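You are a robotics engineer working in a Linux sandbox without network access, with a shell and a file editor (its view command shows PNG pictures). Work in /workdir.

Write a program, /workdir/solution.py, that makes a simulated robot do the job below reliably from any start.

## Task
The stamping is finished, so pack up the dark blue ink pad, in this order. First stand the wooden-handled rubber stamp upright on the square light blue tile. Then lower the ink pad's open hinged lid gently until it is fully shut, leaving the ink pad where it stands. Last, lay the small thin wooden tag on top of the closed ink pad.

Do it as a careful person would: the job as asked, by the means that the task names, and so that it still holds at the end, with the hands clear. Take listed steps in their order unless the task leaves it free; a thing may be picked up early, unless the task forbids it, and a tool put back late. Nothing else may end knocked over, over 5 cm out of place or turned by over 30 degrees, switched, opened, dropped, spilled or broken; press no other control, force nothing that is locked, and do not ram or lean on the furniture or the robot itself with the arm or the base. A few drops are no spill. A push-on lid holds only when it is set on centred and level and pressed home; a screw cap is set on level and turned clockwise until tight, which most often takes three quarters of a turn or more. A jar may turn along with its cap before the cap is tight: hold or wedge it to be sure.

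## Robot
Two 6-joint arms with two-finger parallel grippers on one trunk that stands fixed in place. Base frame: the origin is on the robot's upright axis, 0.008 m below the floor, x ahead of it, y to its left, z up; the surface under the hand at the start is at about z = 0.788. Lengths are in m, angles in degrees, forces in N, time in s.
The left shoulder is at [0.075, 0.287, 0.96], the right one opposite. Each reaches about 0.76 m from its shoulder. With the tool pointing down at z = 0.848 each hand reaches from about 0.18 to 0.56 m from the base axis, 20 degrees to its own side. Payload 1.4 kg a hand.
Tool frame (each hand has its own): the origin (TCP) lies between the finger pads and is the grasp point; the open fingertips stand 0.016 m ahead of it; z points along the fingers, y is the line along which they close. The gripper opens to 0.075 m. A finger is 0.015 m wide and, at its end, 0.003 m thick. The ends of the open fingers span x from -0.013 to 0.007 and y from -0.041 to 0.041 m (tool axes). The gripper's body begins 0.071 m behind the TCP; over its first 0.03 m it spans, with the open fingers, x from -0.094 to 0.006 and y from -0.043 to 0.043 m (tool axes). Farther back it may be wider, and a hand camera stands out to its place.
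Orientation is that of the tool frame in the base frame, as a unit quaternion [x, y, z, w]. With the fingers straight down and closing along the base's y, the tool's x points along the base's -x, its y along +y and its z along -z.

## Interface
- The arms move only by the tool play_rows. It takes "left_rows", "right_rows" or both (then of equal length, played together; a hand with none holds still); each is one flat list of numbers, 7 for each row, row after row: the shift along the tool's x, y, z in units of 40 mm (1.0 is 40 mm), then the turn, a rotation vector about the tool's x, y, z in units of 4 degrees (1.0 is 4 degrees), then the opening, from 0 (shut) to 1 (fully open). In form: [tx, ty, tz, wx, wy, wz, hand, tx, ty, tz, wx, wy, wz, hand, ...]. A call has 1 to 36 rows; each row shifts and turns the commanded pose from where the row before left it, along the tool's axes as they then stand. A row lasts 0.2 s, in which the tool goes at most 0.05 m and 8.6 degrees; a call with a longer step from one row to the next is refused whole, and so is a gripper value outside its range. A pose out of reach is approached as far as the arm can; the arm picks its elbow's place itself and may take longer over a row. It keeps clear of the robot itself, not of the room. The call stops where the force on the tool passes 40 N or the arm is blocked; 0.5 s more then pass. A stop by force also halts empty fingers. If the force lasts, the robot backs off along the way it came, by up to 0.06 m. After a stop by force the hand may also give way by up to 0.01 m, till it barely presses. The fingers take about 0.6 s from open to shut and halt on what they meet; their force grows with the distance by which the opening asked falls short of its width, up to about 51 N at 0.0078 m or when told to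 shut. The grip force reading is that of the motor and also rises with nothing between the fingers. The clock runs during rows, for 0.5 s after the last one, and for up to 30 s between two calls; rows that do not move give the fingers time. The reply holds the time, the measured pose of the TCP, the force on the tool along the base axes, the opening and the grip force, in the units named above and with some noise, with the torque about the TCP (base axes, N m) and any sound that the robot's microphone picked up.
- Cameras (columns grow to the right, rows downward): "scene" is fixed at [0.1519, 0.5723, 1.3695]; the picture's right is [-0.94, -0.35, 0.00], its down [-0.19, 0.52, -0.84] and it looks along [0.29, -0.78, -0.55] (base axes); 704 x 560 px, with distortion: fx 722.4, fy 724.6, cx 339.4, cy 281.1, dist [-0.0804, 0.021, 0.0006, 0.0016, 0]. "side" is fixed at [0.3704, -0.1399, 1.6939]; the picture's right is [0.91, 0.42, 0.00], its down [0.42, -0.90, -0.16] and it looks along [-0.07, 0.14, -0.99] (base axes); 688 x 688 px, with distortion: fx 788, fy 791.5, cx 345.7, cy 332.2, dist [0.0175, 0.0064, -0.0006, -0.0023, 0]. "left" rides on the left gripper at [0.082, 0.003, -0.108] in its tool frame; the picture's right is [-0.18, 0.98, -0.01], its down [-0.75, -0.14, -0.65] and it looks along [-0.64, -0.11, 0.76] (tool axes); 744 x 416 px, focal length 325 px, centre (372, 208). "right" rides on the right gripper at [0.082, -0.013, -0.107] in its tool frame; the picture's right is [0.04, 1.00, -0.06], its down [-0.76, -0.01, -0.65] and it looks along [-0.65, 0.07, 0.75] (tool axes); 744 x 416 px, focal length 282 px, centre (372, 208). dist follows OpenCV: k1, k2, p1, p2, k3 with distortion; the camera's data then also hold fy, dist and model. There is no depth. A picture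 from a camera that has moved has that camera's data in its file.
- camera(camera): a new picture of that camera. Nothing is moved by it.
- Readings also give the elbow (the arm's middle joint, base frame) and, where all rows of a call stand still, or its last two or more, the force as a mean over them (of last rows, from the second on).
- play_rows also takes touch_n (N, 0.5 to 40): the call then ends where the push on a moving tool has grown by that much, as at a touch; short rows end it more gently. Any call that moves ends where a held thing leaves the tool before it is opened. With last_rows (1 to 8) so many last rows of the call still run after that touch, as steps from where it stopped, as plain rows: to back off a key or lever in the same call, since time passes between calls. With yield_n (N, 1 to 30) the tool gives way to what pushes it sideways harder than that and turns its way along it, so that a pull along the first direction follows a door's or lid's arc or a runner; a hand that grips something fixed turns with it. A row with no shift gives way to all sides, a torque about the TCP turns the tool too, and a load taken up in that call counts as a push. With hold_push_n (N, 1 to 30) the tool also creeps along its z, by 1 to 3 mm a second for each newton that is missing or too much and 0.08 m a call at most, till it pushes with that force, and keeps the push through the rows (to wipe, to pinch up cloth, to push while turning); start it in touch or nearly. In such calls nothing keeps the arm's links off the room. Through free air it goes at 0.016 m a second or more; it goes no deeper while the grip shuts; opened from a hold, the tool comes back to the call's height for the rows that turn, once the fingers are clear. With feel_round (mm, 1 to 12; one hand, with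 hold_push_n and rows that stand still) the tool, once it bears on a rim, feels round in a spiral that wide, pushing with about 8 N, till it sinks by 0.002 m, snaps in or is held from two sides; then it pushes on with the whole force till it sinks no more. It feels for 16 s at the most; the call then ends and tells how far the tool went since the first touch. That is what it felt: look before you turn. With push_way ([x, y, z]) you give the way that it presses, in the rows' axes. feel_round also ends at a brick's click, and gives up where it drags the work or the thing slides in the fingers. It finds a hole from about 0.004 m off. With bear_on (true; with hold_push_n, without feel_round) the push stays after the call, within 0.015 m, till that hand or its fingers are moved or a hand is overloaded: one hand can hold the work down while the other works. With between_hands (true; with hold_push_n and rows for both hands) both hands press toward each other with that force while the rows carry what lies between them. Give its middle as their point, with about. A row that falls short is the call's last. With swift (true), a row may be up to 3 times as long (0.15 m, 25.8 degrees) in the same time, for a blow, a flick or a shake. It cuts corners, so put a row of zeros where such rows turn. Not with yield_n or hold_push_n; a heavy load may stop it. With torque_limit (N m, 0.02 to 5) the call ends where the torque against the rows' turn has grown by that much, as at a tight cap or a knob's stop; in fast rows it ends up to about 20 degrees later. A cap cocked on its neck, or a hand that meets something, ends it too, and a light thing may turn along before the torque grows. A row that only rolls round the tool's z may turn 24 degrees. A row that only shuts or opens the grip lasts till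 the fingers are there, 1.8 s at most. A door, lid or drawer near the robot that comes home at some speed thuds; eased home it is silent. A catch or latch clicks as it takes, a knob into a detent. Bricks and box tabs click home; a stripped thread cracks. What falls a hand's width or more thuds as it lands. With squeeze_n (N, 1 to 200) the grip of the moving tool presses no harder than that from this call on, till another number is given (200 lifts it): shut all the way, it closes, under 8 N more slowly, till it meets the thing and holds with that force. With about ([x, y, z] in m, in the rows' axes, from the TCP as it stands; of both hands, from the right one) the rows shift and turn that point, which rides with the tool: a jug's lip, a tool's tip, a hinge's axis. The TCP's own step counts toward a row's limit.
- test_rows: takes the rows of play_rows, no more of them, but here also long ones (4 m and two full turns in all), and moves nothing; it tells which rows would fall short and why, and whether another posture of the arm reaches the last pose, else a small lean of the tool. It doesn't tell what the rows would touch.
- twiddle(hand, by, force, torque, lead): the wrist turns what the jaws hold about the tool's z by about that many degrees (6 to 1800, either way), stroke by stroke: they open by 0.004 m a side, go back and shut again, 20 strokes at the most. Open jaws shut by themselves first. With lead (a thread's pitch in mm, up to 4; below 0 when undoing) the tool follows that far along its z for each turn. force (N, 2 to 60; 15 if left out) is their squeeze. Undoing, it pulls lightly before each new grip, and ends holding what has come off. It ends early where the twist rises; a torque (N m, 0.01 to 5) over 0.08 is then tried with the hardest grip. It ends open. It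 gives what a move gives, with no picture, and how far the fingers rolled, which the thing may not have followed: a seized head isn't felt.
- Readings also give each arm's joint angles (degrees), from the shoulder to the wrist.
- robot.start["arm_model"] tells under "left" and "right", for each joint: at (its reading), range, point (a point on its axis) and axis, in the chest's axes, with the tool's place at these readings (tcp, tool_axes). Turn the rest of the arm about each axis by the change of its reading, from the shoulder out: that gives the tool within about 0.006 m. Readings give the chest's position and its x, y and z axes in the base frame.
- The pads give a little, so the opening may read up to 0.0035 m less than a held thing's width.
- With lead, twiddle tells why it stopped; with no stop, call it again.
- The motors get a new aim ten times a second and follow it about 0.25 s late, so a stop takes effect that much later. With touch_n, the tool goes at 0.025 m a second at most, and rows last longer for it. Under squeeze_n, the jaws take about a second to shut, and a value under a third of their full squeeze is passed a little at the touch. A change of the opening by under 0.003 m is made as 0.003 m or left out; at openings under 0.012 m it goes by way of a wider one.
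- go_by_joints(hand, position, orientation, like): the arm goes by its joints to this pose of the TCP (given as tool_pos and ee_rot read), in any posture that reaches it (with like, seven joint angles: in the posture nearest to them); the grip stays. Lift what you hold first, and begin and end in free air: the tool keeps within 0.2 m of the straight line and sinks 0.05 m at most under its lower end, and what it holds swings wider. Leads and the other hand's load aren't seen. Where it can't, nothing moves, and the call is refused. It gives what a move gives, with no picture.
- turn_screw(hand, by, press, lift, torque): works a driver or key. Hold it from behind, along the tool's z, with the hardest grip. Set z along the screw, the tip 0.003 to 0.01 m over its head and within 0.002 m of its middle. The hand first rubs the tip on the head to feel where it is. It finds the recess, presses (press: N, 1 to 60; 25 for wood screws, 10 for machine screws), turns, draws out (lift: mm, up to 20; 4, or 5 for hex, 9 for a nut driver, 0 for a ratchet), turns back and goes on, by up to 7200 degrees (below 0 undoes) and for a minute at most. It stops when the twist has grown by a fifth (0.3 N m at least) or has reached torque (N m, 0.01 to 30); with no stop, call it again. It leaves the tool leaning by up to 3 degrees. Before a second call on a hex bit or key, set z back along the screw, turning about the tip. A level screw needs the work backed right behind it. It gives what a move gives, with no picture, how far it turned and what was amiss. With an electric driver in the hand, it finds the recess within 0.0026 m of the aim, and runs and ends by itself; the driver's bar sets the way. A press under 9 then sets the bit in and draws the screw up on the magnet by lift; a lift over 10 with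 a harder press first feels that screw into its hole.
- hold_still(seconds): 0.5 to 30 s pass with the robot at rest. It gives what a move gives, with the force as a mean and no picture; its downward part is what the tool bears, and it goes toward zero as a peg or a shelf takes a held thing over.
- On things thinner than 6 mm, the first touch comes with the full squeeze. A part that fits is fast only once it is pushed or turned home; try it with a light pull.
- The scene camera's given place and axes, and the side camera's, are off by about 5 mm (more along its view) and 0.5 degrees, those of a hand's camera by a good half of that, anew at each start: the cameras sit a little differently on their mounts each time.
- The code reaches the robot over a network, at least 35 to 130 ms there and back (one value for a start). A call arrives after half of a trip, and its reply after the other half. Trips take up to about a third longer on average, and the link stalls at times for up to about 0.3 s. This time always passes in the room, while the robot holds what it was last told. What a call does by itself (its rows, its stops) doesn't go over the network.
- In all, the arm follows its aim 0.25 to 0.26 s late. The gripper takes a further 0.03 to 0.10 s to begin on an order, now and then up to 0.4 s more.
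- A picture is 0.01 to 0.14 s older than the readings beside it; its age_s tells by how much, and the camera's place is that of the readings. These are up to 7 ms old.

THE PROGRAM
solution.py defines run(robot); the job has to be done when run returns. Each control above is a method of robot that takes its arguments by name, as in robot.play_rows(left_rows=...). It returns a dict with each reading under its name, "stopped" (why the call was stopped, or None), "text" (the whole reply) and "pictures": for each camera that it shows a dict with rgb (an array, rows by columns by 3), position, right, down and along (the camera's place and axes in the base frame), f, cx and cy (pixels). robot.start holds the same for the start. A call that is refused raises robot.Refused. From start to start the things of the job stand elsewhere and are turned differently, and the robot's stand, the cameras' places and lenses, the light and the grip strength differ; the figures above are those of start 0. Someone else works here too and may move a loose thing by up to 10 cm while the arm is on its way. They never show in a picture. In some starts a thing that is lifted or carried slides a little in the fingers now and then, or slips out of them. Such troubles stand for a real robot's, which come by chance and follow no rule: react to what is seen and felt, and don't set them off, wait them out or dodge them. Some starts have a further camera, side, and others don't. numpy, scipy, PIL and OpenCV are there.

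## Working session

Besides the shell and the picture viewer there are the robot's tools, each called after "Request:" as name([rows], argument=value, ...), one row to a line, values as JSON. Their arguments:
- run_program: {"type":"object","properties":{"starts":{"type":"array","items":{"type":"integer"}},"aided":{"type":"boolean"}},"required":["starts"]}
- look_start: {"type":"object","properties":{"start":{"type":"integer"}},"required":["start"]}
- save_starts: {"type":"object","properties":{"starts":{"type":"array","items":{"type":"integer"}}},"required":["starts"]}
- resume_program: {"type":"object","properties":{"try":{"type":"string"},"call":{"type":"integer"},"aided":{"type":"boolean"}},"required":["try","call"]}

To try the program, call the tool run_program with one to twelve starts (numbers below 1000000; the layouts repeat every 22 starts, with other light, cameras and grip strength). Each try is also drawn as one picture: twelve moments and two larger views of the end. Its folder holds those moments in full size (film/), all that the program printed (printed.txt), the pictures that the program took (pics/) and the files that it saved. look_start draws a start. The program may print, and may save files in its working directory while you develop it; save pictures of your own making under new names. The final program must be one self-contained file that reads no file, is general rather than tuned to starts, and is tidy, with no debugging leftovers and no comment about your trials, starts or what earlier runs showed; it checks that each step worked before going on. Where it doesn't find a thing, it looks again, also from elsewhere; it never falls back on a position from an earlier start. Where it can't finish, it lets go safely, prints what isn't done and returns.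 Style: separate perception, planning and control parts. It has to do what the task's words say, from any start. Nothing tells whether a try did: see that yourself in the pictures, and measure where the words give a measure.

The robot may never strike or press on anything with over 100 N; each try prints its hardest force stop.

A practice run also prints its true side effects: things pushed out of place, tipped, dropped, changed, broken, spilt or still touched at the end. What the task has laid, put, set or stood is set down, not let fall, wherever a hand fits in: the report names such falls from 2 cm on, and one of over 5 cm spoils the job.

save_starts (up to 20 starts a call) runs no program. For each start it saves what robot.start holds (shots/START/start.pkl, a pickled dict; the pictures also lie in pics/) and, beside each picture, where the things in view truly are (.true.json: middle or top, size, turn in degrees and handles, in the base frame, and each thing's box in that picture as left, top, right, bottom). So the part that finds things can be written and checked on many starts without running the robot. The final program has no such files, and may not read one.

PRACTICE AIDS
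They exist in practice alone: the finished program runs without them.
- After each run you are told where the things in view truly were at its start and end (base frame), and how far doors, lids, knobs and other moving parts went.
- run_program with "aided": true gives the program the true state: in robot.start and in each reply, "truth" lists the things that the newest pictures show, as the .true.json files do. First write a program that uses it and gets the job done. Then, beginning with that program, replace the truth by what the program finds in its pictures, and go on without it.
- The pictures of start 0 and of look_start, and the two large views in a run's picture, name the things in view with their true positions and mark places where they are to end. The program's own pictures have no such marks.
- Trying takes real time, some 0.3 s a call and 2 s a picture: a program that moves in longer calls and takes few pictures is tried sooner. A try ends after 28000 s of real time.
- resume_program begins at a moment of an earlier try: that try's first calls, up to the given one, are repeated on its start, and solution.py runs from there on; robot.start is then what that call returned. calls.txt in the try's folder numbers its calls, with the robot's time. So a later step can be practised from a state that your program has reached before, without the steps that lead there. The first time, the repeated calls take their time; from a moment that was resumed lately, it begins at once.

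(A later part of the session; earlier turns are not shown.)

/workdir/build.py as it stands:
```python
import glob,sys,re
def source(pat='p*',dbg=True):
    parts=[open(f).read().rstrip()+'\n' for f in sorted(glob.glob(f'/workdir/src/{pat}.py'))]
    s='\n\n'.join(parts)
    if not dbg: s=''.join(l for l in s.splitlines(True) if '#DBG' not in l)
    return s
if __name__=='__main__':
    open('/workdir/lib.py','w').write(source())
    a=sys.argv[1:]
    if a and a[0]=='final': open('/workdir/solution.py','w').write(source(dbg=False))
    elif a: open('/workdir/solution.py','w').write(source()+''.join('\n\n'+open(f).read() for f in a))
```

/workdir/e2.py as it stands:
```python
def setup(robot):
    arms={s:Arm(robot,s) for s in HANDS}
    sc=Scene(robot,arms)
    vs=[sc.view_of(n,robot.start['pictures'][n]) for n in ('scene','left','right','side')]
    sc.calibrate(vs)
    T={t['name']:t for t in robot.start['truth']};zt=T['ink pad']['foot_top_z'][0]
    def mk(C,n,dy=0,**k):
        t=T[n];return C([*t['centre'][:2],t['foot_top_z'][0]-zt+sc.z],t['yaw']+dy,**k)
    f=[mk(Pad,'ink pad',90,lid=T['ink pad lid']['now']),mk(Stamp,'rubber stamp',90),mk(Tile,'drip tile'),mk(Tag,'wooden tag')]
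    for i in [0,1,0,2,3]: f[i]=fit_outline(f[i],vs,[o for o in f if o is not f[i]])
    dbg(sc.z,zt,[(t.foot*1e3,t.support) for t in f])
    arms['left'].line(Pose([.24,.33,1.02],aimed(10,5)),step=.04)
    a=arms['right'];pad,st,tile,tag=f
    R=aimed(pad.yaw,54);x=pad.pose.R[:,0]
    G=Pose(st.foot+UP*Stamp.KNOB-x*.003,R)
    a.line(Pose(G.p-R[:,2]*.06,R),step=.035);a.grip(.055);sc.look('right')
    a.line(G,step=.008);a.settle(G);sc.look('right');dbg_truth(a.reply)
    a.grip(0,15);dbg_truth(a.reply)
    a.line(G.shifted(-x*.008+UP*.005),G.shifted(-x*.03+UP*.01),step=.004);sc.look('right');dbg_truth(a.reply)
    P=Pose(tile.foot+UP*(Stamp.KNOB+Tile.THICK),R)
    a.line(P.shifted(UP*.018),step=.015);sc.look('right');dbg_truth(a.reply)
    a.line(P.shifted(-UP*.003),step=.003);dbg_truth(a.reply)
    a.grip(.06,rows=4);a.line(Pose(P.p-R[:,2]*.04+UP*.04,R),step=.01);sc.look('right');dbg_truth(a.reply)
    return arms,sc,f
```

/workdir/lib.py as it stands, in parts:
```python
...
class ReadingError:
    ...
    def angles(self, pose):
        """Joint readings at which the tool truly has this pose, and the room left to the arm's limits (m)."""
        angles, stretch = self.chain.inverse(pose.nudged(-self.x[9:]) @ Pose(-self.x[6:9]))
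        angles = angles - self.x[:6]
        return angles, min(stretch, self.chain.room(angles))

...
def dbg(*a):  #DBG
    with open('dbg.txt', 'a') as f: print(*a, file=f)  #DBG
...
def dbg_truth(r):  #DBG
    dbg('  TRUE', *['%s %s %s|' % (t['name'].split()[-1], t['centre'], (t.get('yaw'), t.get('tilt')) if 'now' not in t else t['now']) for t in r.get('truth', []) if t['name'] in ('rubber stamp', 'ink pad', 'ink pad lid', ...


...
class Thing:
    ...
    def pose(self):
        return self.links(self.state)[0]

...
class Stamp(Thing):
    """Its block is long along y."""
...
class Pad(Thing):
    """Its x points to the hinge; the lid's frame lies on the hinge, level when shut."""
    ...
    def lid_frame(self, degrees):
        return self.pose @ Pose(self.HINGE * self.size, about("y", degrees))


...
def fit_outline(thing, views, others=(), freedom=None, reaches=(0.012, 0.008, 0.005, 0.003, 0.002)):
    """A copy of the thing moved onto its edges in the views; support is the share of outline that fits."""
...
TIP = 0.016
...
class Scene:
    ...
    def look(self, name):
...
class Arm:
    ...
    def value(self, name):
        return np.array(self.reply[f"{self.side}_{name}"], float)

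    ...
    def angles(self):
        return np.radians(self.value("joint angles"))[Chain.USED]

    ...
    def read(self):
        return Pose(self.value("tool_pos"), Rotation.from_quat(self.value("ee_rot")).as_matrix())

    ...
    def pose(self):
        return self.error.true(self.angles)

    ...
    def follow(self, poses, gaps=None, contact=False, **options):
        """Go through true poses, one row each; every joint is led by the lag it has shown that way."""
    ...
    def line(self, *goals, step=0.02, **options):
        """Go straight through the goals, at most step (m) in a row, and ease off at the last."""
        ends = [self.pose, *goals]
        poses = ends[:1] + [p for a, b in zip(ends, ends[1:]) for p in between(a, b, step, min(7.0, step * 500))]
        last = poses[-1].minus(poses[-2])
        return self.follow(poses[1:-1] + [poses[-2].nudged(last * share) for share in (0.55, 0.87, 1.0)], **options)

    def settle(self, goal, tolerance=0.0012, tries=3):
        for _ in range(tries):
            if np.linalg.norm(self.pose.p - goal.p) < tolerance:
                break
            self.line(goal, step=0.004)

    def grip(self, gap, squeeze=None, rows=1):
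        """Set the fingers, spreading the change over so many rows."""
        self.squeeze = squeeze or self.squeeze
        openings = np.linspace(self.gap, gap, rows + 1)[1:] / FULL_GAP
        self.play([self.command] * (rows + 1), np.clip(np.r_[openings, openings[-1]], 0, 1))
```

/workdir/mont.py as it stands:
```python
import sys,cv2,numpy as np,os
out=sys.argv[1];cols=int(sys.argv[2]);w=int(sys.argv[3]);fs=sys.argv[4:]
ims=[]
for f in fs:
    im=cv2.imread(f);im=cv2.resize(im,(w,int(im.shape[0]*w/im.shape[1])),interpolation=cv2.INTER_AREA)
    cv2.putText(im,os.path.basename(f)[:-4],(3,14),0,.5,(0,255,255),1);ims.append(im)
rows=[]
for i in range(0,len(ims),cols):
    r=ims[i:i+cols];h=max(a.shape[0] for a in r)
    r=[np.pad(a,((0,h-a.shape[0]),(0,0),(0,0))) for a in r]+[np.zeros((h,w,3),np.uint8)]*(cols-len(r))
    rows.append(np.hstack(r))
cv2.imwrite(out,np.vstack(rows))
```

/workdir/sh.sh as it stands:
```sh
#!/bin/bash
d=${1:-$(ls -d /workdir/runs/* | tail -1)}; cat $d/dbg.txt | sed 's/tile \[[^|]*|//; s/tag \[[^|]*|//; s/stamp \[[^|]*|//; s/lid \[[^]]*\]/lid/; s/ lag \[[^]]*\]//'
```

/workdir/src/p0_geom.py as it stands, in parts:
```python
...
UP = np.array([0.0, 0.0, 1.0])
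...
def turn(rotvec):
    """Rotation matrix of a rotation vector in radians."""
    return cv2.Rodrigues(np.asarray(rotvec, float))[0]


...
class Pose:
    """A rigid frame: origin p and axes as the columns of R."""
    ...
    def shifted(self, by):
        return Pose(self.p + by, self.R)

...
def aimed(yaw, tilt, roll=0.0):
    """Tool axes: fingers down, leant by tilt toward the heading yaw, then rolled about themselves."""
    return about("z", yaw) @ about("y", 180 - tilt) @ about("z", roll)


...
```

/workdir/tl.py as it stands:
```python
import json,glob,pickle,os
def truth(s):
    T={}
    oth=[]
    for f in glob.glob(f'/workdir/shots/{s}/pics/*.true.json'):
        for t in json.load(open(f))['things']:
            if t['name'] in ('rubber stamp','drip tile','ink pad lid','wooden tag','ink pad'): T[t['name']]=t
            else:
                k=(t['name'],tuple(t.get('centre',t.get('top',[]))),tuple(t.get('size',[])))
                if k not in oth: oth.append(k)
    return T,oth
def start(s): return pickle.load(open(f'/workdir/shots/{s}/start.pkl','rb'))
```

```bash
cd /workdir && ./sh.sh | tail -75 | cut -c1-220; cd runs/007_start9/pics && python3 ../../../mont.py ../../../v/a.png 2 744 026_right.png 031_right.png 037_right.png 041_right.png 032_scene.png 038_scene.png
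```

```text
  TRUE   lid 83.5|  pad [0.481, -0.086, 0.797] (-88.0, 0)|
look right (298, 294, 0.08) True [ 0.9 -1.4  0.4 -0.1 -0.1 -0.1]
 t 48.4 r 7 [476.3 -87.2 871.2] F [1.3 2.1 1.9] gap 14.0 
   miss [ 4.9 -0.4  8.8  0.1 -1.9 -0.7] [-0.  -0.5 -0.3 -0.8  1.3 -0.1] [ 1. -1.  1. -1.  1. -1.]
50
  TRUE   lid 69.4|  pad [0.481, -0.086, 0.797] (-88.0, 0)|
 t 50.4 r 7 [454.5 -87.8 846.5] F [-0.2 -0.3  0.8] gap 13.7 
   miss [-2.4 -0.4 -1.8 -0.3  0.5  0.2] [ 0.1 -0.1  0.2  0.4 -0.1  0.1] [ 1.  1.  1. -1.  1. -1.]
35
  TRUE   lid 33.7|  pad [0.494, -0.086, 0.797] (-88.0, 0)|
 t 52.3 r 7 [445.9 -88.4 830.6] F [-1.8 -2.   1.4] gap 13.7 
   miss [-0.5 -0.6 -0.6 -0.1  0.2  0.1] [-0.  -0.1  0.1  0.2 -0.2 -0. ] [ 1.  1.  1. -1.  1. -1.]
20
  TRUE   lid 3.7|  pad [0.494, -0.086, 0.797] (-88.0, 0)|
look right (345, 322, 0.11) True [ 1.1 -0.2 -1.4 -0.2 -0.   0.1]
 t 54.8 r 7 [440.2 -88.9 821.4] F [-0.1 -0.5 -2. ] gap 13.7 
   miss [-1.1 -0.9 -0.4 -0.4  0.3  0.1] [ 0.  -0.2  0.2  0.4 -0.1 -0.1] [ 1.  1.  1. -1.  1. -1.]
12
  TRUE   lid 3.7|  pad [0.494, -0.086, 0.797] (-88.0, 0)|
 t 56.8 r 7 [437.7 -88.4 814.4] F [ 1.6  1.  -4. ] gap 13.7 
   miss [-1.8 -0.3 -2.6 -0.2  0.4  0.2] [ 0.1  0.2  0.3  0.  -0.2  0.1] [ 1.  1.  1. -1.  1.  1.]
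8
  TRUE   lid 3.7|  pad [0.494, -0.086, 0.797] (-88.0, 0)|
look right (205, 182, 0.18) True [ 0.2  0.4  0.2 -0.  -0.   0.1]
 t 59.2 r 7 [437.6 -89.5 812.9] F [-0.6 -1.1 -0.1] gap 13.7 
   miss [-1.2 -1.4 -1.8 -0.4  0.2 -0.1] [0.  0.2 0.1 0.2 0.2 0. ] [ 1.  1.  1. -1.  1.  1.]
6
  TRUE   lid 3.7|  pad [0.494, -0.086, 0.797] (-88.0, 0)|
 t 61.1 r 7 [438.3 -88.3 810.7] F [0.1 0.1 0. ] gap 13.7 
   miss [-0.1 -0.1 -1.6  0.  -0.2  0.1] [-0.   0.5  0.1 -0.8 -0.1 -0.2] [ 1.  1. -1. -1.  1.  1.]
4
  TRUE   lid 3.7|  pad [0.494, -0.086, 0.797] (-88.0, 0)|
look right (184, 165, 0.18) True [-0.   0.2  0.3  0.1 -0.   0.1]
 t 63.3 r 6 [436.  -88.4 810.5] F [ 0.7  0.2 -1.7] gap 13.7 
   miss [-0.4 -0.2 -1.7 -0.   0.  -0. ] [ 0.   0.4 -0.  -0.3  0.1  0. ] [ 1. -1.  1.  1.  1.  1.]
  TRUE   lid 3.7|  pad [0.494, -0.086, 0.797] (-88.0, 0)|
 t 65.0 r 6 [434.  -88.6 811.3] F [-0.4 -0.7  1.9] gap 13.7 
   miss [-0.4 -0.3 -1.  -0.4  0.3  0.2] [-0.  -0.   0.   0.3 -0.2 -0.1] [ 1. -1.  1.  1.  1.  1.]
  TRUE   lid 3.7|  pad [0.494, -0.086, 0.797] (-88.0, 0)|
 t 66.6 r 5 [431.6 -89.3 811.5] F [-1.  -0.4 -0.9] gap 13.7 
   miss [-0.8 -1.  -0.8 -0.4  0.2 -0. ] [ 0.   0.   0.1  0.2  0.1 -0.1] [ 1. -1.  1. -1.  1.  1.]
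  TRUE   lid 3.7|  pad [0.494, -0.086, 0.797] (-88.0, 0)|
 t 68.2 r 5 [429.2 -88.  811. ] F [-0.6 -1.5 -3.3] gap 13.7 
   miss [-1.3  0.5 -1.2 -0.2  0.2  0.2] [0.2 0.1 0.1 0.  0.  0. ] [ 1. -1.  1. -1.  1.  1.]
  TRUE   lid 3.7|  pad [0.494, -0.086, 0.797] (-88.0, 0)|
 t 69.7 r 5 [426.9 -90.6 810.6] F [-0.2 -0.9 -0.2] gap 13.7 
   miss [-1.6 -2.  -1.6 -0.3  0.1 -0.2] [ 0.   0.2  0.3 -0.2  0.2  0. ] [ 1. -1.  1. -1.  1.  1.]
  TRUE   lid 3.7|  pad [0.494, -0.086, 0.797] (-88.0, 0)|
 t 72.1 r 9 [407.2 -91.7 899.6] F [1.3 1.  0. ] gap 13.7 
   miss [ 0.4 -0.3 -1.1 -0.1  0.1 -0. ] [-0.1  0.2 -0.  -0.  -0.1  0. ] [ 1. -1. -1.  1.  1.  1.]
 t 73.0 r 2 [407.2 -91.7 899.6] F [ 1.5  0.5 -0.3] gap 13.7 
 t 77.2 r 18 [459.  -86.8 842.2] F [ 0.1 -0.5 -0.9] gap 13.7 
   miss [-1.4  0.4 -2.9 -0.3  0.3 -0.1] [0.2 0.4 0.  0.1 0.2 0.2] [ 1.  1.  1. -1. -1.  1.]
look right (325, 316, 0.07) True [-1.2  0.2 -0.1  0.2  0.  -0. ]
4.383174189578059
 t 80.5 r 11 [459.6 -88.2 826.6] F [-2.  -0.6  2.3] gap 13.7 
   miss [-0.8 -1.1  1.4 -0.1  0.3 -0.1] [-0.1 -0.1 -0.3  0.7 -0.   0. ] [-1.  1.  1. -1. -1. -1.]
0
  TRUE   lid 3.4|  pad [0.494, -0.086, 0.797] (-88.0, 0)|
 t 82.3 r 6 [459.  -87.  825.8] F [-1.1 -0.3  4.9] gap 13.7 
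   miss [-1.4  0.2  5.7 -0.2  0.2 -0. ] [ 0.1 -0.6 -0.5  1.3  0.1  0.1] [ 1.  1.  1. -1.  1. -1.]
5
  TRUE   lid 2.9|  pad [0.494, -0.086, 0.797] (-88.0, 0)|
 t 84.5 r 8 [459.9 -87.1 824.5] F [-2.7 -1.   5.8] gap 13.7 
   miss [-0.6  0.   9.4  0.   0.1 -0.1] [ 0.  -0.9 -0.7  1.8 -0.   0.1] [-1.  1.  1. -1. -1. -1.]
10
  TRUE   lid 2.4|  pad [0.495, -0.086, 0.797] (-88.0, 0)|
 t 87.1 r 10 [460.1 -86.5 822.4] F [-3.1 -0.4  7.3] gap 13.7  heard: click
   miss [-0.3  0.7 12.3 -0.1  0.   0.1] [ 0.1 -1.1 -1.1  2.4  0.1  0. ] [-1.  1.  1. -1.  1. -1.]
15
  TRUE   lid 0.2|  pad [0.495, -0.086, 0.797] (-88.0, 0)|
 t 88.6 r 5 [460.9 -87.3 855.4] F [4.7 2.8 0.9] gap 13.7 
   miss [ 0.5 -0.1  0.3 -0.3  0.2 -0.1] [ 0.   0.3 -0.6  0.6  0.2  0. ] [-1. -1. -1.  1. -1. -1.]
look right (339, 332, 0.07) True [-0.  -0.1 -0.4 -0.   0.  -0. ]
  TRUE   lid -0.0|  pad [0.495, -0.086, 0.797] (-88.0, 0)|
```

View /workdir/v/a.png

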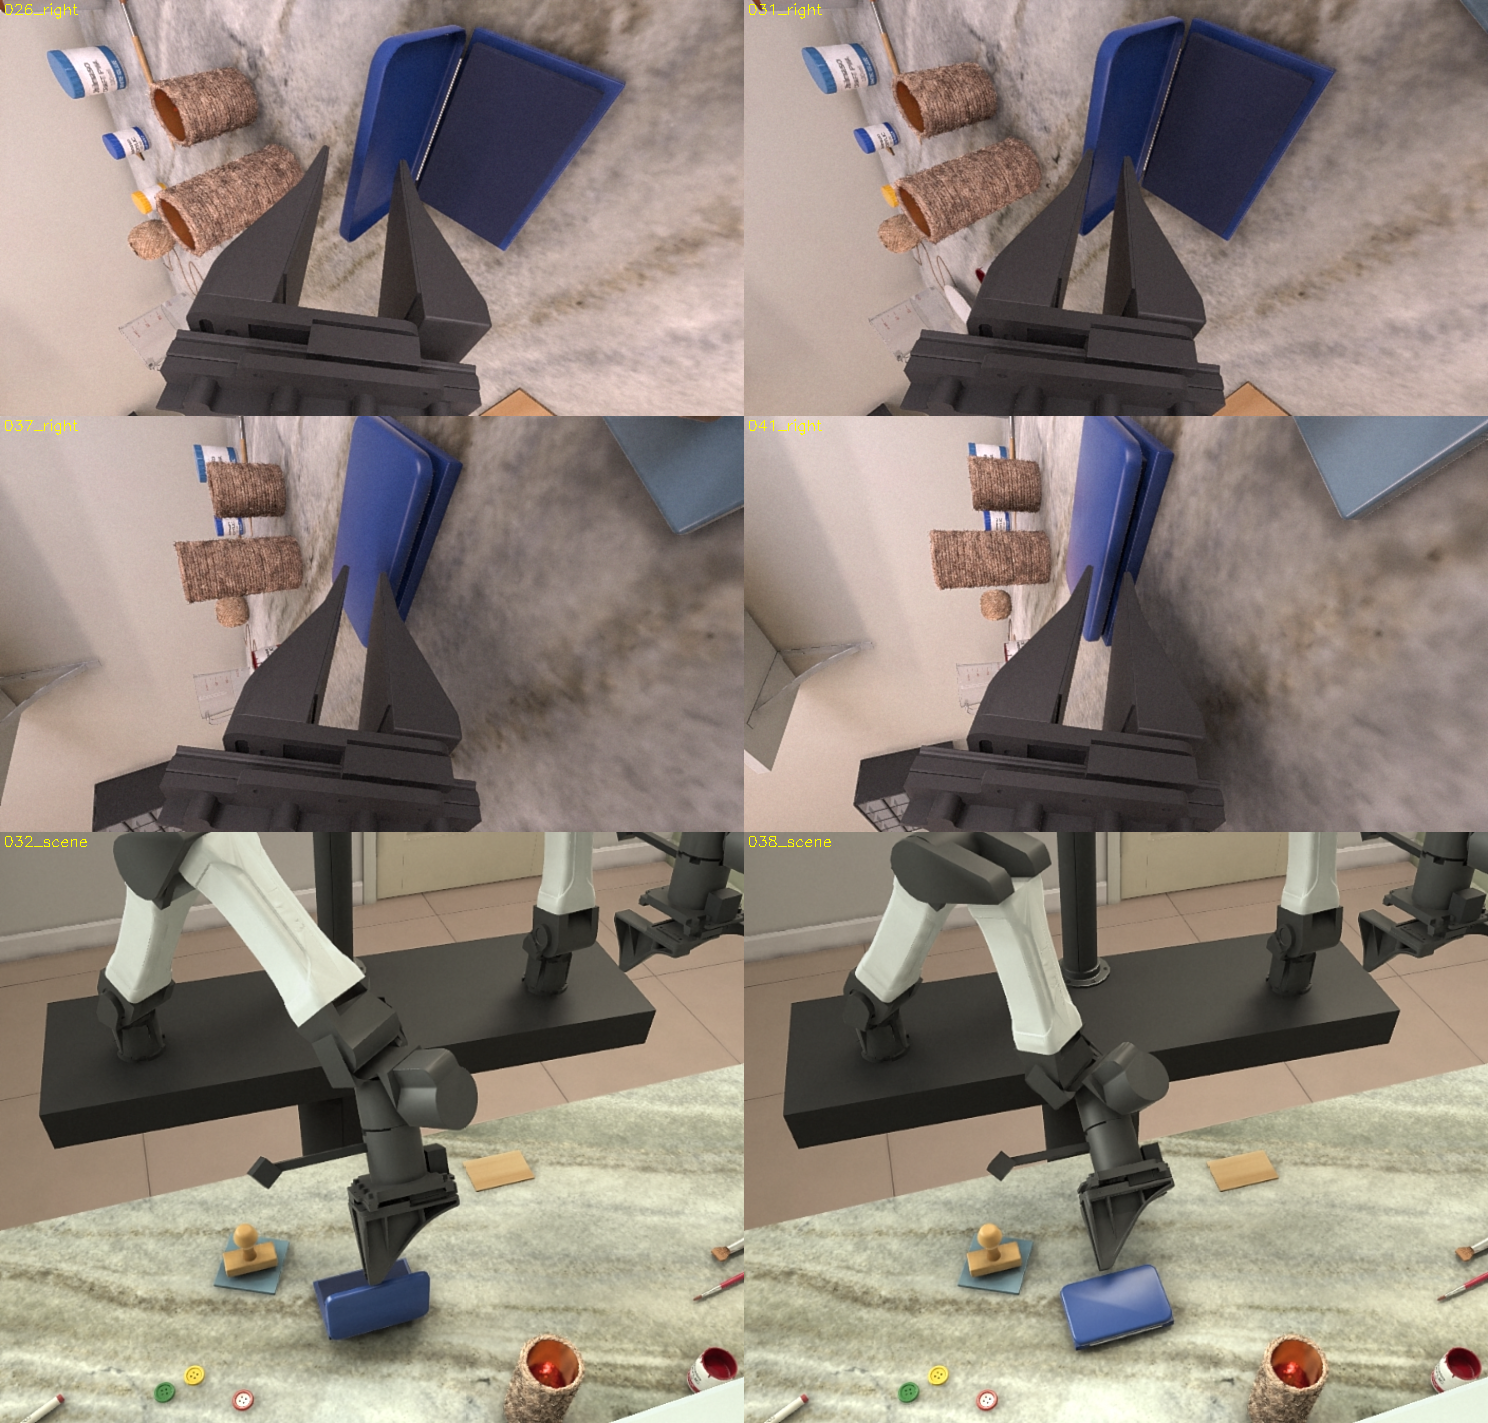

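```bash
cd /workdir && cat > e3.py <<'EOF'
def cage(pad,phi,tilt,roll,swing,over,lo,hi,y=0):
    R=aimed(pad.yaw,tilt,roll);up=R[:,1]*np.sign(R[2,1]);d=R[:,2]
    al=np.radians(phi+tilt-90);s,c=np.sin(al),np.cos(al)
    D=.0077*max(s,0)+over/(c if s>0 else 1)
    uh=(.0077*c if s>0 else (.0077-D*s)/c)+hi
    ul=min(0,(.005-D*s)/c)-lo
    lip=pad.lid_frame(phi)@np.array([-Pad.LID_LENGTH*pad.size,y,0])
    R=turn(up*np.radians(swing))@R
    return Pose(lip+up*(uh+ul)/2+d*D-R@np.array([.0015,0,TIP]),R),uh-ul
def lower(a,sc,pad,roll=-90,swing=10):
    for t0 in range(15,70,3):
        if a.error.angles(cage(pad,pad.lid,t0,roll,swing,.011,.008,.008)[0])[1]>.008 and a.error.angles(cage(pad,pad.lid,t0,roll,swing,-.02,.008,.008)[0])[1]>.008: break
    dbg('tilt',t0)
    P,g=cage(pad,pad.lid,t0,roll,swing,.011,.009,.008)
    a.grip(g)
    Q=P.shifted(-P.R[:,2]*.045)
    a.line(a.pose.shifted(UP*.03),Q.shifted(UP*.01-P.R[:,2]*.02),Q,step=.03);v=sc.look(a.side)
    pad=fit_outline(pad,[v,sc.look('scene')]);dbg('pad',pad.foot*1e3,pad.lid,pad.support)
    def at(phi):
        return cage(pad,phi,np.interp(phi,[25,75],[70,t0]),roll,swing,np.interp(phi,[3,12,25],[.001,.007,.011]),np.interp(phi,[45,62,pad.lid],[0,.006,.009]),np.interp(phi,[30,62,pad.lid-8,pad.lid],[.012,.002,.002,.008]))
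    a.line(at(pad.lid)[0],step=.008);sc.look(a.side);dbg_truth(a.reply)
    phi=pad.lid
    for to in [76,70,65,58,50,35,20,12,9,7,5,3]:
        ps=[at(x) for x in np.linspace(phi,to,5)[1:]];phi=to
        a.follow([p for p,g in ps],[g for p,g in ps],contact=True);dbg(to);dbg_truth(a.reply)
        if to in(65,20,9,3): sc.look(a.side)
    for i in range(2):
        a.line(at(3)[0].shifted(-pad.pose.R[:,0]*.003*(i+1)),step=.001);dbg_truth(a.reply)
    a.line(a.pose.shifted(-pad.pose.R[:,0]*.02+UP*.01),a.pose.shifted(UP*.09-pad.pose.R[:,0]*.02));a.grip(.012)
    return pad
def pinch(pad,phi,tilt,side,r,t0):
    R=aimed(pad.yaw,tilt)
    at=pad.lid_frame(phi)@np.array([-r,side*(Pad.WIDTH/2-.0008)*pad.size,.002])
    # pivot: 2 mm above the lowest tip corner at the first tilt
    piv=np.array([.007,0,TIP])+aimed(0,t0).T@UP*.0022
    return Pose(at-R@piv,R)
def rise(a,sc,pad,side,sq):
    for r,t0 in [(r,t) for r in(.052,.045,.038,.03,.024,.02) for t in range(30,58,3)]:
        if a.error.angles(pinch(pad,180,t0,side,r,t0))[1]>.004: break
    dbg('rise',r,t0)
    P=pinch(pad,180,t0,side,r,t0);a.grip(.02)
    a.line(a.pose.shifted(UP*.03),P.shifted(UP*.07-P.R[:,2]*.03),P.shifted(UP*.02),step=.03);v=sc.look(a.side)
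    pad=fit_outline(pad,[v,sc.look('scene')]);dbg('pad',pad.foot*1e3,pad.lid,pad.support)
    P=pinch(pad,180,t0,side,r,t0)
    a.line(P,step=.004);a.settle(P);sc.look(a.side);a.settle(P);dbg_truth(a.reply)
    a.grip(0,sq);sc.look(a.side);dbg_truth(a.reply);dbg(a.value('finger_force'))
    phi=180
    for to in [170,155,140,125,110,95,83]:
        a.follow([pinch(pad,x,np.interp(x,[83,150],[np.interp(r,[.02,.052],[60,69]),t0]),side,r,t0) for x in np.linspace(phi,to,6)[1:]],contact=True);phi=to;dbg(to,a.value('finger_force'));dbg_truth(a.reply)
        if to in(140,83): sc.look(a.side);sc.look('scene')
    a.grip(.02);dbg_truth(a.reply)
    a.line(a.pose.shifted(-a.pose.R[:,2]*.04),step=.006);dbg_truth(a.reply);a.squeeze=20
    pad.state[7]=np.radians(84)
    return pad
def run(robot):
    arms,sc,(pad,st,tile,tag)=setup(robot)
    a=arms['right']
    if pad.lid>120: pad=rise(a,sc,pad,-1,2)
    pad=lower(a,sc,pad)
EOF
python3 - <<'EOF'
import re
s=open('/workdir/e2.py').read()
s=s.replace("""    R=aimed(pad.yaw,54);x=pad.pose.R[:,0]
    G=Pose(st.foot+UP*Stamp.KNOB-x*.003,R)
""","""    x=pad.pose.R[:,0]
    for t,dy in [(54,0),(60,5),(66,10),(70,15)]:
        R=aimed(pad.yaw+dy,t);G=Pose(st.foot+UP*Stamp.KNOB-x*.003,R)
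        if a.error.angles(G)[1]>.005: break
""").replace("for n in ('scene','left','right','side')]","for n in ('scene','left','right','side') if n in robot.start['pictures']]")
open('/workdir/e2.py','w').write(s)
from tl import *
for s in range(22):
    try: T,o=truth(s)
    except Exception as e: print(s,'-');continue
    try: print(s,*[(k.split()[-1],T[k]['centre'][:2],T[k].get('now',T[k].get('yaw'))) for k in ('ink pad','drip tile','wooden tag')],T['ink pad lid']['now'])
    except Exception as e: print(s,T.keys())
EOF
python3 build.py e2.py e3.py
```

```text
0 ('pad', [0.469, 0.004], -83.0) ('tile', [0.337, -0.086], 54.0) ('tag', [0.335, 0.065], 175.0) 90.7
1 ('pad', [0.514, -0.106], -97.0) ('tile', [0.356, -0.157], 34.0) ('tag', [0.41, 0.026], -63.0) 90.7
2 ('pad', [0.528, -0.061], -87.0) ('tile', [0.363, -0.11], 78.0) ('tag', [0.407, 0.061], 47.0) 90.7
3 ('pad', [0.481, -0.036], -84.0) ('tile', [0.321, 0.043], 146.0) ('tag', [0.524, 0.135], -38.0) 90.7
4 ('pad', [0.462, -0.029], -84.0) ('tile', [0.388, -0.201], -116.0) ('tag', [0.454, 0.151], -5.0) 180.0
5 ('pad', [0.541, -0.072], -87.0) ('tile', [0.384, -0.165], 36.0) ('tag', [0.36, 0.026], 126.0) 90.7
6 ('pad', [0.645, -0.067], -92.0) ('tile', [0.574, -0.191], -108.0) ('tag', [0.504, 0.102], -53.0) 90.7
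7 ('pad', [0.693, 0.041], -90.0) ('tile', [0.594, -0.044], 172.0) ('tag', [0.522, 0.252], -17.0) 180.0
8 ('pad', [0.696, 0.087], -83.0) ('tile', [0.545, -0.032], -170.0) ('tag', [0.527, 0.12], 113.0) 90.7
9 ('pad', [0.481, -0.087], -88.0) ('tile', [0.404, -0.205], 66.0) ('tag', [0.342, 0.122], 91.0) 90.7
10 ('pad', [0.478, -0.051], -89.0) ('tile', [0.294, -0.039], -168.0) ('tag', [0.458, 0.153], -4.0) 180.0
11 ('pad', [0.407, -0.086], -90.0) ('tile', [0.295, -0.012], 87.0) ('tag', [0.457, 0.123], 173.0) 180.0
12 dict_keys([])
13 ('pad', [0.448, -0.077], -95.0) ('tile', [0.345, -0.048], -139.0) ('tag', [0.331, 0.079], 128.0) 180.0
14 ('pad', [0.485, -0.04], -83.0) ('tile', [0.342, -0.066], 72.0) ('tag', [0.392, 0.224], 33.0) 180.0
15 ('pad', [0.526, -0.088], -86.0) ('tile', [0.395, -0.274], -135.0) ('tag', [0.332, 0.068], 79.0) 90.7
16 ('pad', [0.455, -0.062], -91.0) ('tile', [0.391, -0.174], -150.0) ('tag', [0.373, 0.043], 136.0) 90.7
17 ('pad', [0.656, -0.051], -91.0) ('tile', [0.561, -0.164], -111.0) ('tag', [0.489, 0.053], -112.0) 180.0
18 ('pad', [0.543, -0.004], -87.0) ('tile', [0.437, -0.093], 178.0) ('tag', [0.539, 0.199], -42.0) 180.0
19 ('pad', [0.706, -0.076], -97.0) ('tile', [0.541, 0.008], -10.0) ('tag', [0.714, 0.06], -33.0) 95.4
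20 ('pad', [0.533, -0.002], -84.0) ('tile', [0.417, -0.12], 173.0) ('tag', [0.373, 0.054], 111.0) 90.7
21 ('pad', [0.471, -0.096], -95.0) ('tile', [0.397, -0.217], 15.0) ('tag', [0.509, 0.045], 7.0) 180.0
```

Request:
run_program(starts=[9,4], aided=true)

```text
start 9: the program ran to its end; ended at 71 s after 44 calls; force stops 0; side effects: none; picture: runs/008_start9/film.png
truly, at the start (base frame, m): rubber stamp middle [0.508, -0.085, 0.838], turned -88.0 degrees; drip tile middle [0.404, -0.205, 0.793], turned 66.0 degrees; ink pad lid middle [0.523, -0.085, 0.834], turned to 90.7 degrees (shut 0.0, open 180.0); wooden tag middle [0.342, 0.122, 0.791], turned 91.0 degrees; ink pad middle [0.481, -0.087, 0.797], turned -88.0 degrees; wide blue brush middle [0.514, 0.411, 0.796], turned -78.0 degrees; thin red brush middle [0.56, 0.357, 0.793], turned -80.0 degrees; button middle [0.524, -0.283, 0.792], turned -41.0 degrees; button middle [0.534, -0.314, 0.792], turned 6.0 degrees; button middle [0.562, -0.238, 0.792], turned -38.0 degrees; button middle [0.587, -0.337, 0.792], turned 26.0 degrees; button middle [0.581, -0.364, 0.792], turned 140.0 degrees; red paint pot middle [0.665, 0.224, 0.812], turned -28.0 degrees; sponge middle [0.562, 0.567, 0.806]; brush water glass middle [0.656, 0.451, 0.836], turned -88.0 degrees; crayon middle [0.538, -0.455, 0.794], turned -61.0 degrees
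truly, at the end (base frame, m): rubber stamp middle [0.408, -0.203, 0.83], turned -90.0 degrees; drip tile middle [0.404, -0.205, 0.793], turned 66.0 degrees; ink pad lid middle [0.481, -0.086, 0.806], turned to 3.7 degrees (shut 0.0, open 180.0); wooden tag middle [0.342, 0.122, 0.791], turned 91.0 degrees; ink pad middle [0.481, -0.086, 0.797], turned -88.0 degrees; button middle [0.562, -0.238, 0.792], turned -38.0 degrees; button middle [0.524, -0.283, 0.792], turned -41.0 degrees; tall jute-wrapped can middle [0.646, 0.039, 0.845], turned -83.0 degrees; button middle [0.534, -0.314, 0.792], turned 6.0 degrees; button middle [0.587, -0.337, 0.792], turned 26.0 degrees; short jute-wrapped can middle [0.71, -0.009, 0.824], turned -58.0 degrees; button middle [0.581, -0.364, 0.792], turned 140.0 degrees; wide blue brush middle [0.514, 0.411, 0.796], turned -78.0 degrees; thin red brush middle [0.56, 0.357, 0.793], turned -80.0 degrees; crayon middle [0.538, -0.455, 0.794], turned -61.0 degrees; red paint pot middle [0.665, 0.224, 0.812], turned -28.0 degrees
truly, parts that move: ink pad lid turns from 0 (shut) to 180 (open) degrees: 90.7 at the start, 3.7 to 90.7 on the way, 3.7 at the end; loaded hot glue stick slides from 0 (shut) to 46 (open) mm: 0 at the start, 0 to 0 on the way, 0 at the end

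start 4: the program ran to its end; ended at 107 s after 70 calls; force stops 0; side effects: none; picture: runs/008_start4/film.png
truly, at the start (base frame, m): rubber stamp middle [0.489, -0.027, 0.83], turned -84.0 degrees; drip tile middle [0.388, -0.201, 0.785], turned -116.0 degrees; ink pad lid middle [0.535, -0.022, 0.784], turned to 180.0 degrees (shut 0.0, open 180.0); wooden tag middle [0.454, 0.151, 0.783], turned -5.0 degrees; ink pad middle [0.462, -0.029, 0.789], turned -84.0 degrees; button middle [0.505, -0.216, 0.783], turned -41.0 degrees; button middle [0.531, -0.207, 0.783], turned 17.0 degrees; short jute-wrapped can middle [0.597, 0.107, 0.815], turned -139.0 degrees; button middle [0.525, -0.294, 0.783], turned 125.0 degrees; button middle [0.562, -0.235, 0.783], turned 68.0 degrees; wide blue brush middle [0.486, 0.373, 0.788], turned -68.0 degrees
truly, at the end (base frame, m): rubber stamp middle [0.396, -0.196, 0.822], turned -96.0 degrees; drip tile middle [0.388, -0.201, 0.785], turned -116.0 degrees; ink pad lid middle [0.491, -0.028, 0.784], turned to 180.0 degrees (shut 0.0, open 180.0); wooden tag middle [0.454, 0.151, 0.783], turned -5.0 degrees; ink pad middle [0.419, -0.037, 0.789], turned -83.0 degrees; button middle [0.505, -0.216, 0.783], turned -41.0 degrees; button middle [0.531, -0.207, 0.783], turned 17.0 degrees; short jute-wrapped can middle [0.597, 0.107, 0.815], turned -139.0 degrees; button middle [0.562, -0.235, 0.783], turned 68.0 degrees; button middle [0.525, -0.294, 0.783], turned 125.0 degrees; tall jute-wrapped can middle [0.667, 0.136, 0.836], turned -76.0 degrees; wide blue brush middle [0.486, 0.373, 0.788], turned -68.0 degrees; button middle [0.622, -0.294, 0.783], turned -8.0 degrees; thin red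 brush middle [0.516, 0.412, 0.785], turned -74.0 degrees; crayon middle [0.513, -0.389, 0.786], turned -63.0 degrees; red paint pot middle [0.622, 0.286, 0.804], turned -100.0 degrees
truly, parts that move: ink pad lid turns from 0 (shut) to 180 (open) degrees: 180 at the start, 140.9 to 180 on the way, 180 at the end; loaded hot glue stick slides from 0 (shut) to 46 (open) mm: 0 at the start, 0 to 0 on the way, 0 at the end; glue gun trigger turns from 0 (shut) to 24 (open) degrees: -0 at the start, -0 to -0 on the way, -0 at the end
```

```bash
cd /workdir && cat > sh.sh <<'EOF'
#!/bin/bash
d=${1:-$(ls -d /workdir/runs/* | tail -1)}; cat $d/dbg.txt | sed 's/tile \[[^|]*|//; s/tag \[[^|]*|//; s/stamp \[[^|]*|//; s/lid \[[^]]*\]/lid/; s/ lag \[[^]]*\]//; s/\(miss \[[^]]*\]\).*/\1/; s/  */ /g' | awk '/^ t /{printf "\n"} {printf "%s ", $0}'
EOF
./sh.sh runs/008_start9 | tail -21; echo; ./sh.sh runs/008_start4 | sed -n '/rise/,/tilt/p'; ls runs/008_start4/pics/*.png | xargs -n1 basename | tr '\n' ' '
```

```text
 t 30.0 r 5 [ 406.3 -206.1 849.4] F [0.6 0.2 0.2] gap 60.5  
 t 32.7 r 11 [ 371.3 -208.1 915.2] F [0. 0.3 0.9] gap 60.5   miss [-0.7 -1.2 1.8 -0. -0.2 -0.2] look right (153, 145, 0.12) True [-0.8 0.7 -0.4 0.1 -0.1 -0. ]  TRUE lid 90.7| pad [0.481, -0.086, 0.797] (-88.0, 0)| tilt 15 
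 t 36.3 r 2 [ 370.4 -206.7 914.8] F [ 0.5 0.3 -0.2] gap 24.6  
 t 40.9 r 20 [509.2 -93.6 914.8] F [0.6 0.8 0.7] gap 24.6   miss [-0.3 0.9 0.5 0.1 -0.1 -0. ] look right (247, 237, 0.07) True [-0.7 -0.3 0.2 -0.4 0.3 -0.2] pad [481. -86.4 788.6] 90.28526101263364 0.9646302250803859 
 t 44.1 r 9 [518. -85.9 871.1] F [ 2.5 0.3 -0.2] gap 24.6   miss [-2.6 0.2 -0.8 -0.1 0.4 0.2] look right (306, 292, 0.08) True [ 1. -0.9 -0.6 -0. 0.1 -0.2]  TRUE lid 90.7| pad [0.481, -0.086, 0.797] (-88.0, 0)| 
 t 46.0 r 4 [499.5 -86.4 869.8] F [ 7.8 3.3 -0.4] gap 18.3   miss [-0.7 0.5 -1.6 -0. 0.2 0.2] 76  TRUE lid 77.1| pad [0.481, -0.086, 0.797] (-88.0, 0)| 
 t 47.5 r 4 [492.6 -86.2 869.1] F [7.8 3.5 0.5] gap 18.3   miss [-0.3 1. -0.2 0. -0. -0.2] 70  TRUE lid 71.6| pad [0.481, -0.086, 0.797] (-88.0, 0)| 
 t 48.9 r 4 [486.6 -85.3 866. ] F [ 5. 1.5 -0.8] gap 15.2   miss [-0.2 2.1 -0.9 0.1 0.2 0.2] 65  TRUE lid 60.1| pad [0.481, -0.086, 0.797] (-88.0, 0)| look right (251, 245, 0.09) True [-0.2 -0.4 -0.5 -0.1 0.1 0.1] 
 t 50.9 r 4 [478.5 -86.5 862.8] F [ 1. -0.8 -0.3] gap 15.2   miss [-1.2 1.2 -0.6 -0.3 0.2 0.3] 58  TRUE lid 53.9| pad [0.481, -0.086, 0.797] (-88.0, 0)| 
 t 52.3 r 4 [471.6 -87.2 859.4] F [ 5. 3.4 -2.7] gap 15.2   miss [-1.2 0.8 0.3 -0. 0. 0.3] 50  TRUE lid 48.0| pad [0.481, -0.086, 0.797] (-88.0, 0)| 
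 t 54.2 r 4 [457.9 -88.6 845.5] F [ 0.2 -0.4 2.4] gap 18.3   miss [-1.8 -0. -2.4 -0.1 0.4 0.1] 35  TRUE lid 33.2| pad [0.481, -0.086, 0.797] (-88.0, 0)| 
 t 55.5 r 4 [445.7 -89.7 830.6] F [ 0.9 -0.7 2.6] gap 18.3   miss [-1.7 -0.6 -2.2 -0.2 0.5 0.2] 20  TRUE lid 18.5| pad [0.481, -0.086, 0.797] (-88.0, 0)| look right (262, 243, 0.14) True [ 1.1 0.3 -0.4 -0.3 -0.1 0.2] 
 t 57.3 r 4 [439.9 -90.3 820.6] F [0.8 0. 4.4] gap 21.5   miss [-2.6 -1. -3.8 -0.4 0.4 0.3] 12  TRUE lid 9.1| pad [0.481, -0.086, 0.797] (-88.0, 0)| 
 t 58.6 r 4 [439.8 -89.8 820.8] F [ 0.8 -0.4 2.8] gap 21.5   miss [-0.2 -0.4 -0.6 0.2 -0.1 -0.1] 9  TRUE lid 9.0| pad [0.481, -0.086, 0.797] (-88.0, 0)| look right (248, 223, 0.17) True [ 0.5 -0.1 0.5 -0. -0.1 -0. ] 
 t 60.3 r 4 [438.3 -89.2 821.5] F [ 0.6 -0.1 3. ] gap 21.5   miss [-0.1 0.3 2.2 0.4 -0.5 -0.2] 7  TRUE lid 8.6| pad [0.481, -0.086, 0.797] (-88.0, 0)| 
 t 61.7 r 4 [437.8 -88.8 821.1] F [ 0.2 -0.9 3.9] gap 21.5   miss [ 0.9 0.7 3.8 0.6 -1. -0.3] 5  TRUE lid 8.5| pad [0.481, -0.086, 0.797] (-88.0, 0)| 
 t 63.1 r 4 [434.9 -91.4 816.7] F [-0.1 0.1 1.1] gap 21.5   miss [-0.5 -1.9 1.6 0.4 -0.4 -0.3] 3  TRUE lid 4.2| pad [0.481, -0.086, 0.797] (-88.0, 0)| look right (204, 193, 0.17) True [ 0.2 0.1 -0.4 -0.1 -0.1 -0.1] 
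 t 65.4 r 7 [431.8 -89.6 815.1] F [-0.8 -0.6 -0.2] gap 21.5   miss [-0.6 0.1 0. -0.1 0. 0.1]  TRUE lid 3.7| pad [0.481, -0.086, 0.797] (-88.0, 0)| 
 t 67.1 r 6 [428.4 -91.2 813.4] F [0.3 1. 1.3] gap 21.5   miss [-1. -1.4 -1.7 -0.1 0.3 0.1]  TRUE lid 3.7| pad [0.481, -0.086, 0.797] (-88.0, 0)| 
 t 69.5 r 9 [407.9 -90.8 904.1] F [ 0.6 -1.1 1.1] gap 21.5   miss [-0.6 1.3 0.7 0. -0.2 0.2] 
 t 70.7 r 2 [408.4 -92.1 903.6] F [-0.3 -0.4 1.1] gap 12.5  
 t 33.1 r 11 [ 357.5 -207.2 908. ] F [-0.7 -0.3 1.5] gap 60.3   miss [ 0.6 -1. 0.8 0.2 -0.5 -0.2] look right (246, 236, 0.07) True [-0.1 0.1 0.2 0.1 -0.1 -0. ]  TRUE lid 180.0| pad [0.462, -0.029, 0.789] (-84.0, 0)| rise 0.052 30 
 t 36.9 r 2 [ 356.2 -207. 906.2] F [-1. -1.3 -1.2] gap 21.3  
 t 40.7 r 16 [553.7 -77.3 821.8] F [-3.2 -1.7 -0.8] gap 21.3   miss [-0.5 -1.2 -1.8 -0. 0.2 -0.1] look right (347, 341, 0.08) True [ 0.2 -1.8 -0.2 -0.1 0.1 -0.2] pad [462.2 -31.7 782.4] 179.80656835097554 0.8895348837209303 
 t 43.4 r 8 [555.3 -76.6 805.2] F [-1.4 -0.9 0.4] gap 21.3   miss [ 1. -1. 1.7 0. 0.1 0. ] 
 t 44.8 r 4 [555.6 -76.5 805.4] F [-2.2 -0.8 0.6] gap 21.3   miss [ 1.4 -0.8 1.8 0.1 -0. 0. ] 
 t 46.2 r 4 [556.5 -76.1 806.1] F [-3.4 -0.8 -0.1] gap 21.3   miss [ 2.2 -0.4 2.5 0.2 -0.2 0. ] 
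 t 47.7 r 4 [556.4 -76.1 805.7] F [-3.4 -0.9 0.3] gap 21.3   miss [ 2.1 -0.4 2.1 0.2 -0.2 0. ] look right (344, 334, 0.1) True [-0.4 -0.3 -0.8 -0.1 0.1 -0.1] 
 t 49.5 r 4 [555.9 -76.5 804.6] F [-0.8 0. -0.5] gap 21.3   miss [ 1.7 -0.8 1. 0.1 -0.1 -0.1] 
 t 50.8 r 4 [555.8 -76.5 804.3] F [-0.8 -0.2 0.3] gap 21.3   miss [ 1.5 -0.8 0.7 0.2 -0.2 -0.1] 
 t 52.2 r 4 [555.4 -76.2 805.7] F [ 2.6 1.7 -0.1] gap 21.3   miss [ 1.1 -0.5 2.1 -0. -0.1 -0.1]  TRUE lid 180.0| pad [0.462, -0.029, 0.789] (-84.0, 0)| 
 t 54.2 r 2 [555.1 -76.3 804.8] F [-1.6 -0.2 0.6] gap 1.8  look right (326, 322, 0.09) True [ 0.3 -0.2 0.4 -0. 0. 0. ]  TRUE lid 180.0| pad [0.462, -0.031, 0.789] (-84.0, 0)| 28.7 
 t 56.2 r 5 [552.9 -76.2 807.6] F [ 0.1 -0.8 -3.5] gap 1.8   miss [-0.9 -0.5 -5.1 -0.3 0.6 0.1] 170 28.4  TRUE lid 180.0| pad [0.46, -0.032, 0.79] (-84.0, 1)| 
 t 57.8 r 5 [548.3 -76.6 818.1] F [ 6.7 3.2 -2.3] gap 1.8   miss [-2. -0.5 -7.7 -0.4 0.6 0.3] 155 28.7  TRUE lid 180.0| pad [0.455, -0.033, 0.793] (-84.0, 4)| 
 t 59.4 r 5 [540.2 -77.5 832.2] F [10.3 4.6 -1.1] gap 1.8   miss [-1.7 -0.5 -5. -0.3 0.7 0.3] 140 28.9  TRUE lid 179.8| pad [0.451, -0.033, 0.797] (-84.0, 11)| look right (327, 316, 0.09) True [ 0.5 -0.4 -0.5 -0. 0.1 -0.1] 
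 t 61.5 r 5 [528.2 -79.2 840.6] F [ 5.1 3. -1.4] gap 1.8   miss [-1.9 -0.8 -5.4 -0.5 0.7 0.2] 125 28.2  TRUE lid 173.7| pad [0.443, -0.033, 0.798] (-83.0, 14)| 
 t 63.1 r 5 [514.6 -80.3 846.9] F [ 6.3 2.5 -1. ] gap 1.8   miss [-1.7 -0.5 -4.8 -0.3 0.6 0.2] 110 28.1  TRUE lid 164.9| pad [0.435, -0.034, 0.798] (-83.0, 14)| 
 t 64.7 r 5 [499.3 -81.9 848.9] F [ 5.8 3.2 -4. ] gap 1.8   miss [-2.1 -0.4 -5. -0.4 0.7 0.3] 95 28.5  TRUE lid 153.0| pad [0.425, -0.035, 0.796] (-83.0, 10)| 
 t 66.3 r 5 [486.3 -83.2 845.2] F [-0.4 -0.4 1.7] gap 1.8   miss [-3. -0.3 -7.6 -0.8 1.2 -0. ] 83 28.0  TRUE lid 140.9| pad [0.417, -0.036, 0.793] (-84.0, 5)| look right (105, 101, 0.1) True [ 0.2 -0.1 1.1 -0.1 -0.1 -0.1] 
 t 67.8 r 2 [487.3 -83.1 848. ] F [-0.3 -0.3 2.3] gap 19.8   TRUE lid 180.0| pad [0.42, -0.037, 0.789] (-83.0, 0)| 
 t 70.4 r 10 [451. -87.1 860.2] F [-0.9 -0.3 -1.4] gap 19.8   miss [ 0.7 -0.1 -2.6 -0.3 0.2 -0. ]  TRUE lid 180.0| pad [0.42, -0.037, 0.789] (-83.0, 0)| tilt 15 
000_left.png 000_right.png 000_scene.png 000_side.png 005_right.png 010_right.png 014_right.png 016_right.png 021_right.png 025_right.png 026_scene.png 032_right.png 038_right.png 043_right.png 044_scene.png 050_right.png 051_scene.png 057_right.png 058_scene.png 060_right.png 065_right.png 071_right.png 074_right.png 079_right.png 
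```

```bash
cd /workdir && sed -n 38,46p runs/008_start4/calls.txt | cut -c1-250; cat > solution.py <<'EOF'
import numpy as np
def run(robot):
    f=open('dbg.txt','w')
    def g(mm,n=1,d=(0,0,0),**k):
        r=robot.play_rows(right_rows=[*d,0,0,0,mm/75]*n,**k)
        print(mm,n,k,r['t'],r['right_finger_gap'],r['right_finger_force'],[l for l in r['text'].split('\n') if not l.startswith(('t:','right','chest'))],file=f,flush=True)
    g(0,squeeze_n=2);g(0,5,squeeze_n=2);g(0,5);g(0,5,squeeze_n=1);g(0,5,squeeze_n=5);g(0,5,squeeze_n=20);g(0,5,squeeze_n=200);g(0,5,squeeze_n=2)
    for mm in (4,3,2.5,2,1.5,1,.5,.1):
        g(10,2,squeeze_n=200);g(mm,4)
    for mm in (2,1,.1):
        g(10,2,squeeze_n=2);g(mm,4)
    g(14,2,squeeze_n=200);g(14,3,d=(0,0,-.3))
    print('empty',file=f)
    for mm in (4,3,2.5,2,1.5,1,.5,.1,0):
        g(10,2,squeeze_n=200);g(mm,4)
    g(10,2);g(0,4,squeeze_n=2);g(10,2);g(0,4,squeeze_n=15)
EOF
```

```text
38 63.1 s play_rows
39 64.7 s play_rows
40 66.3 s play_rows
41 66.3 s camera
42 66.6 s camera
43 67.8 s play_rows
44 70.4 s play_rows
45 71.4 s play_rows
46 76.0 s play_rows
```

Request:
resume_program(try="008_start4", call=41, aided=true)

```text
start 4: the program ran to its end; ended at 140 s after 54 calls; force stops 0; side effects: none; picture: runs/009_start4/film.png
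truly, at the start (base frame, m): rubber stamp middle [0.489, -0.027, 0.83], turned -84.0 degrees; drip tile middle [0.388, -0.201, 0.785], turned -116.0 degrees; ink pad lid middle [0.535, -0.022, 0.784], turned to 180.0 degrees (shut 0.0, open 180.0); wooden tag middle [0.454, 0.151, 0.783], turned -5.0 degrees; ink pad middle [0.462, -0.029, 0.789], turned -84.0 degrees; button middle [0.505, -0.216, 0.783], turned -41.0 degrees; button middle [0.531, -0.207, 0.783], turned 17.0 degrees; short jute-wrapped can middle [0.597, 0.107, 0.815], turned -139.0 degrees; button middle [0.525, -0.294, 0.783], turned 125.0 degrees; button middle [0.562, -0.235, 0.783], turned 68.0 degrees; wide blue brush middle [0.486, 0.373, 0.788], turned -68.0 degrees
truly, at the end (base frame, m): rubber stamp middle [0.396, -0.196, 0.822], turned -96.0 degrees; drip tile middle [0.388, -0.201, 0.785], turned -116.0 degrees; ink pad lid middle [0.491, -0.028, 0.784], turned to 180.0 degrees (shut 0.0, open 180.0); wooden tag middle [0.454, 0.151, 0.783], turned -5.0 degrees; ink pad middle [0.419, -0.037, 0.789], turned -83.0 degrees; button middle [0.505, -0.216, 0.783], turned -41.0 degrees; button middle [0.531, -0.207, 0.783], turned 17.0 degrees; button middle [0.562, -0.235, 0.783], turned 68.0 degrees; button middle [0.525, -0.294, 0.783], turned 125.0 degrees; short jute-wrapped can middle [0.597, 0.107, 0.815], turned -139.0 degrees; button middle [0.622, -0.294, 0.783], turned -8.0 degrees; tall jute-wrapped can middle [0.667, 0.136, 0.836], turned -76.0 degrees; crayon middle [0.513, -0.389, 0.786], turned -63.0 degrees; wide blue brush middle [0.486, 0.373, 0.788], turned -68.0 degrees; thin red brush middle [0.516, 0.412, 0.785], turned -74.0 degrees; hot glue gun middle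 [0.618, -0.43, 0.834], turned 41.0 degrees
truly, parts that move: ink pad lid turns from 0 (shut) to 180 (open) degrees: 180 at the start, 140.7 to 180 on the way, 180 at the end; loaded hot glue stick slides from 0 (shut) to 46 (open) mm: 0 at the start, 0 to 0 on the way, 0 at the end; glue gun trigger turns from 0 (shut) to 24 (open) degrees: -0 at the start, -0 to -0 on the way, -0 at the end
```

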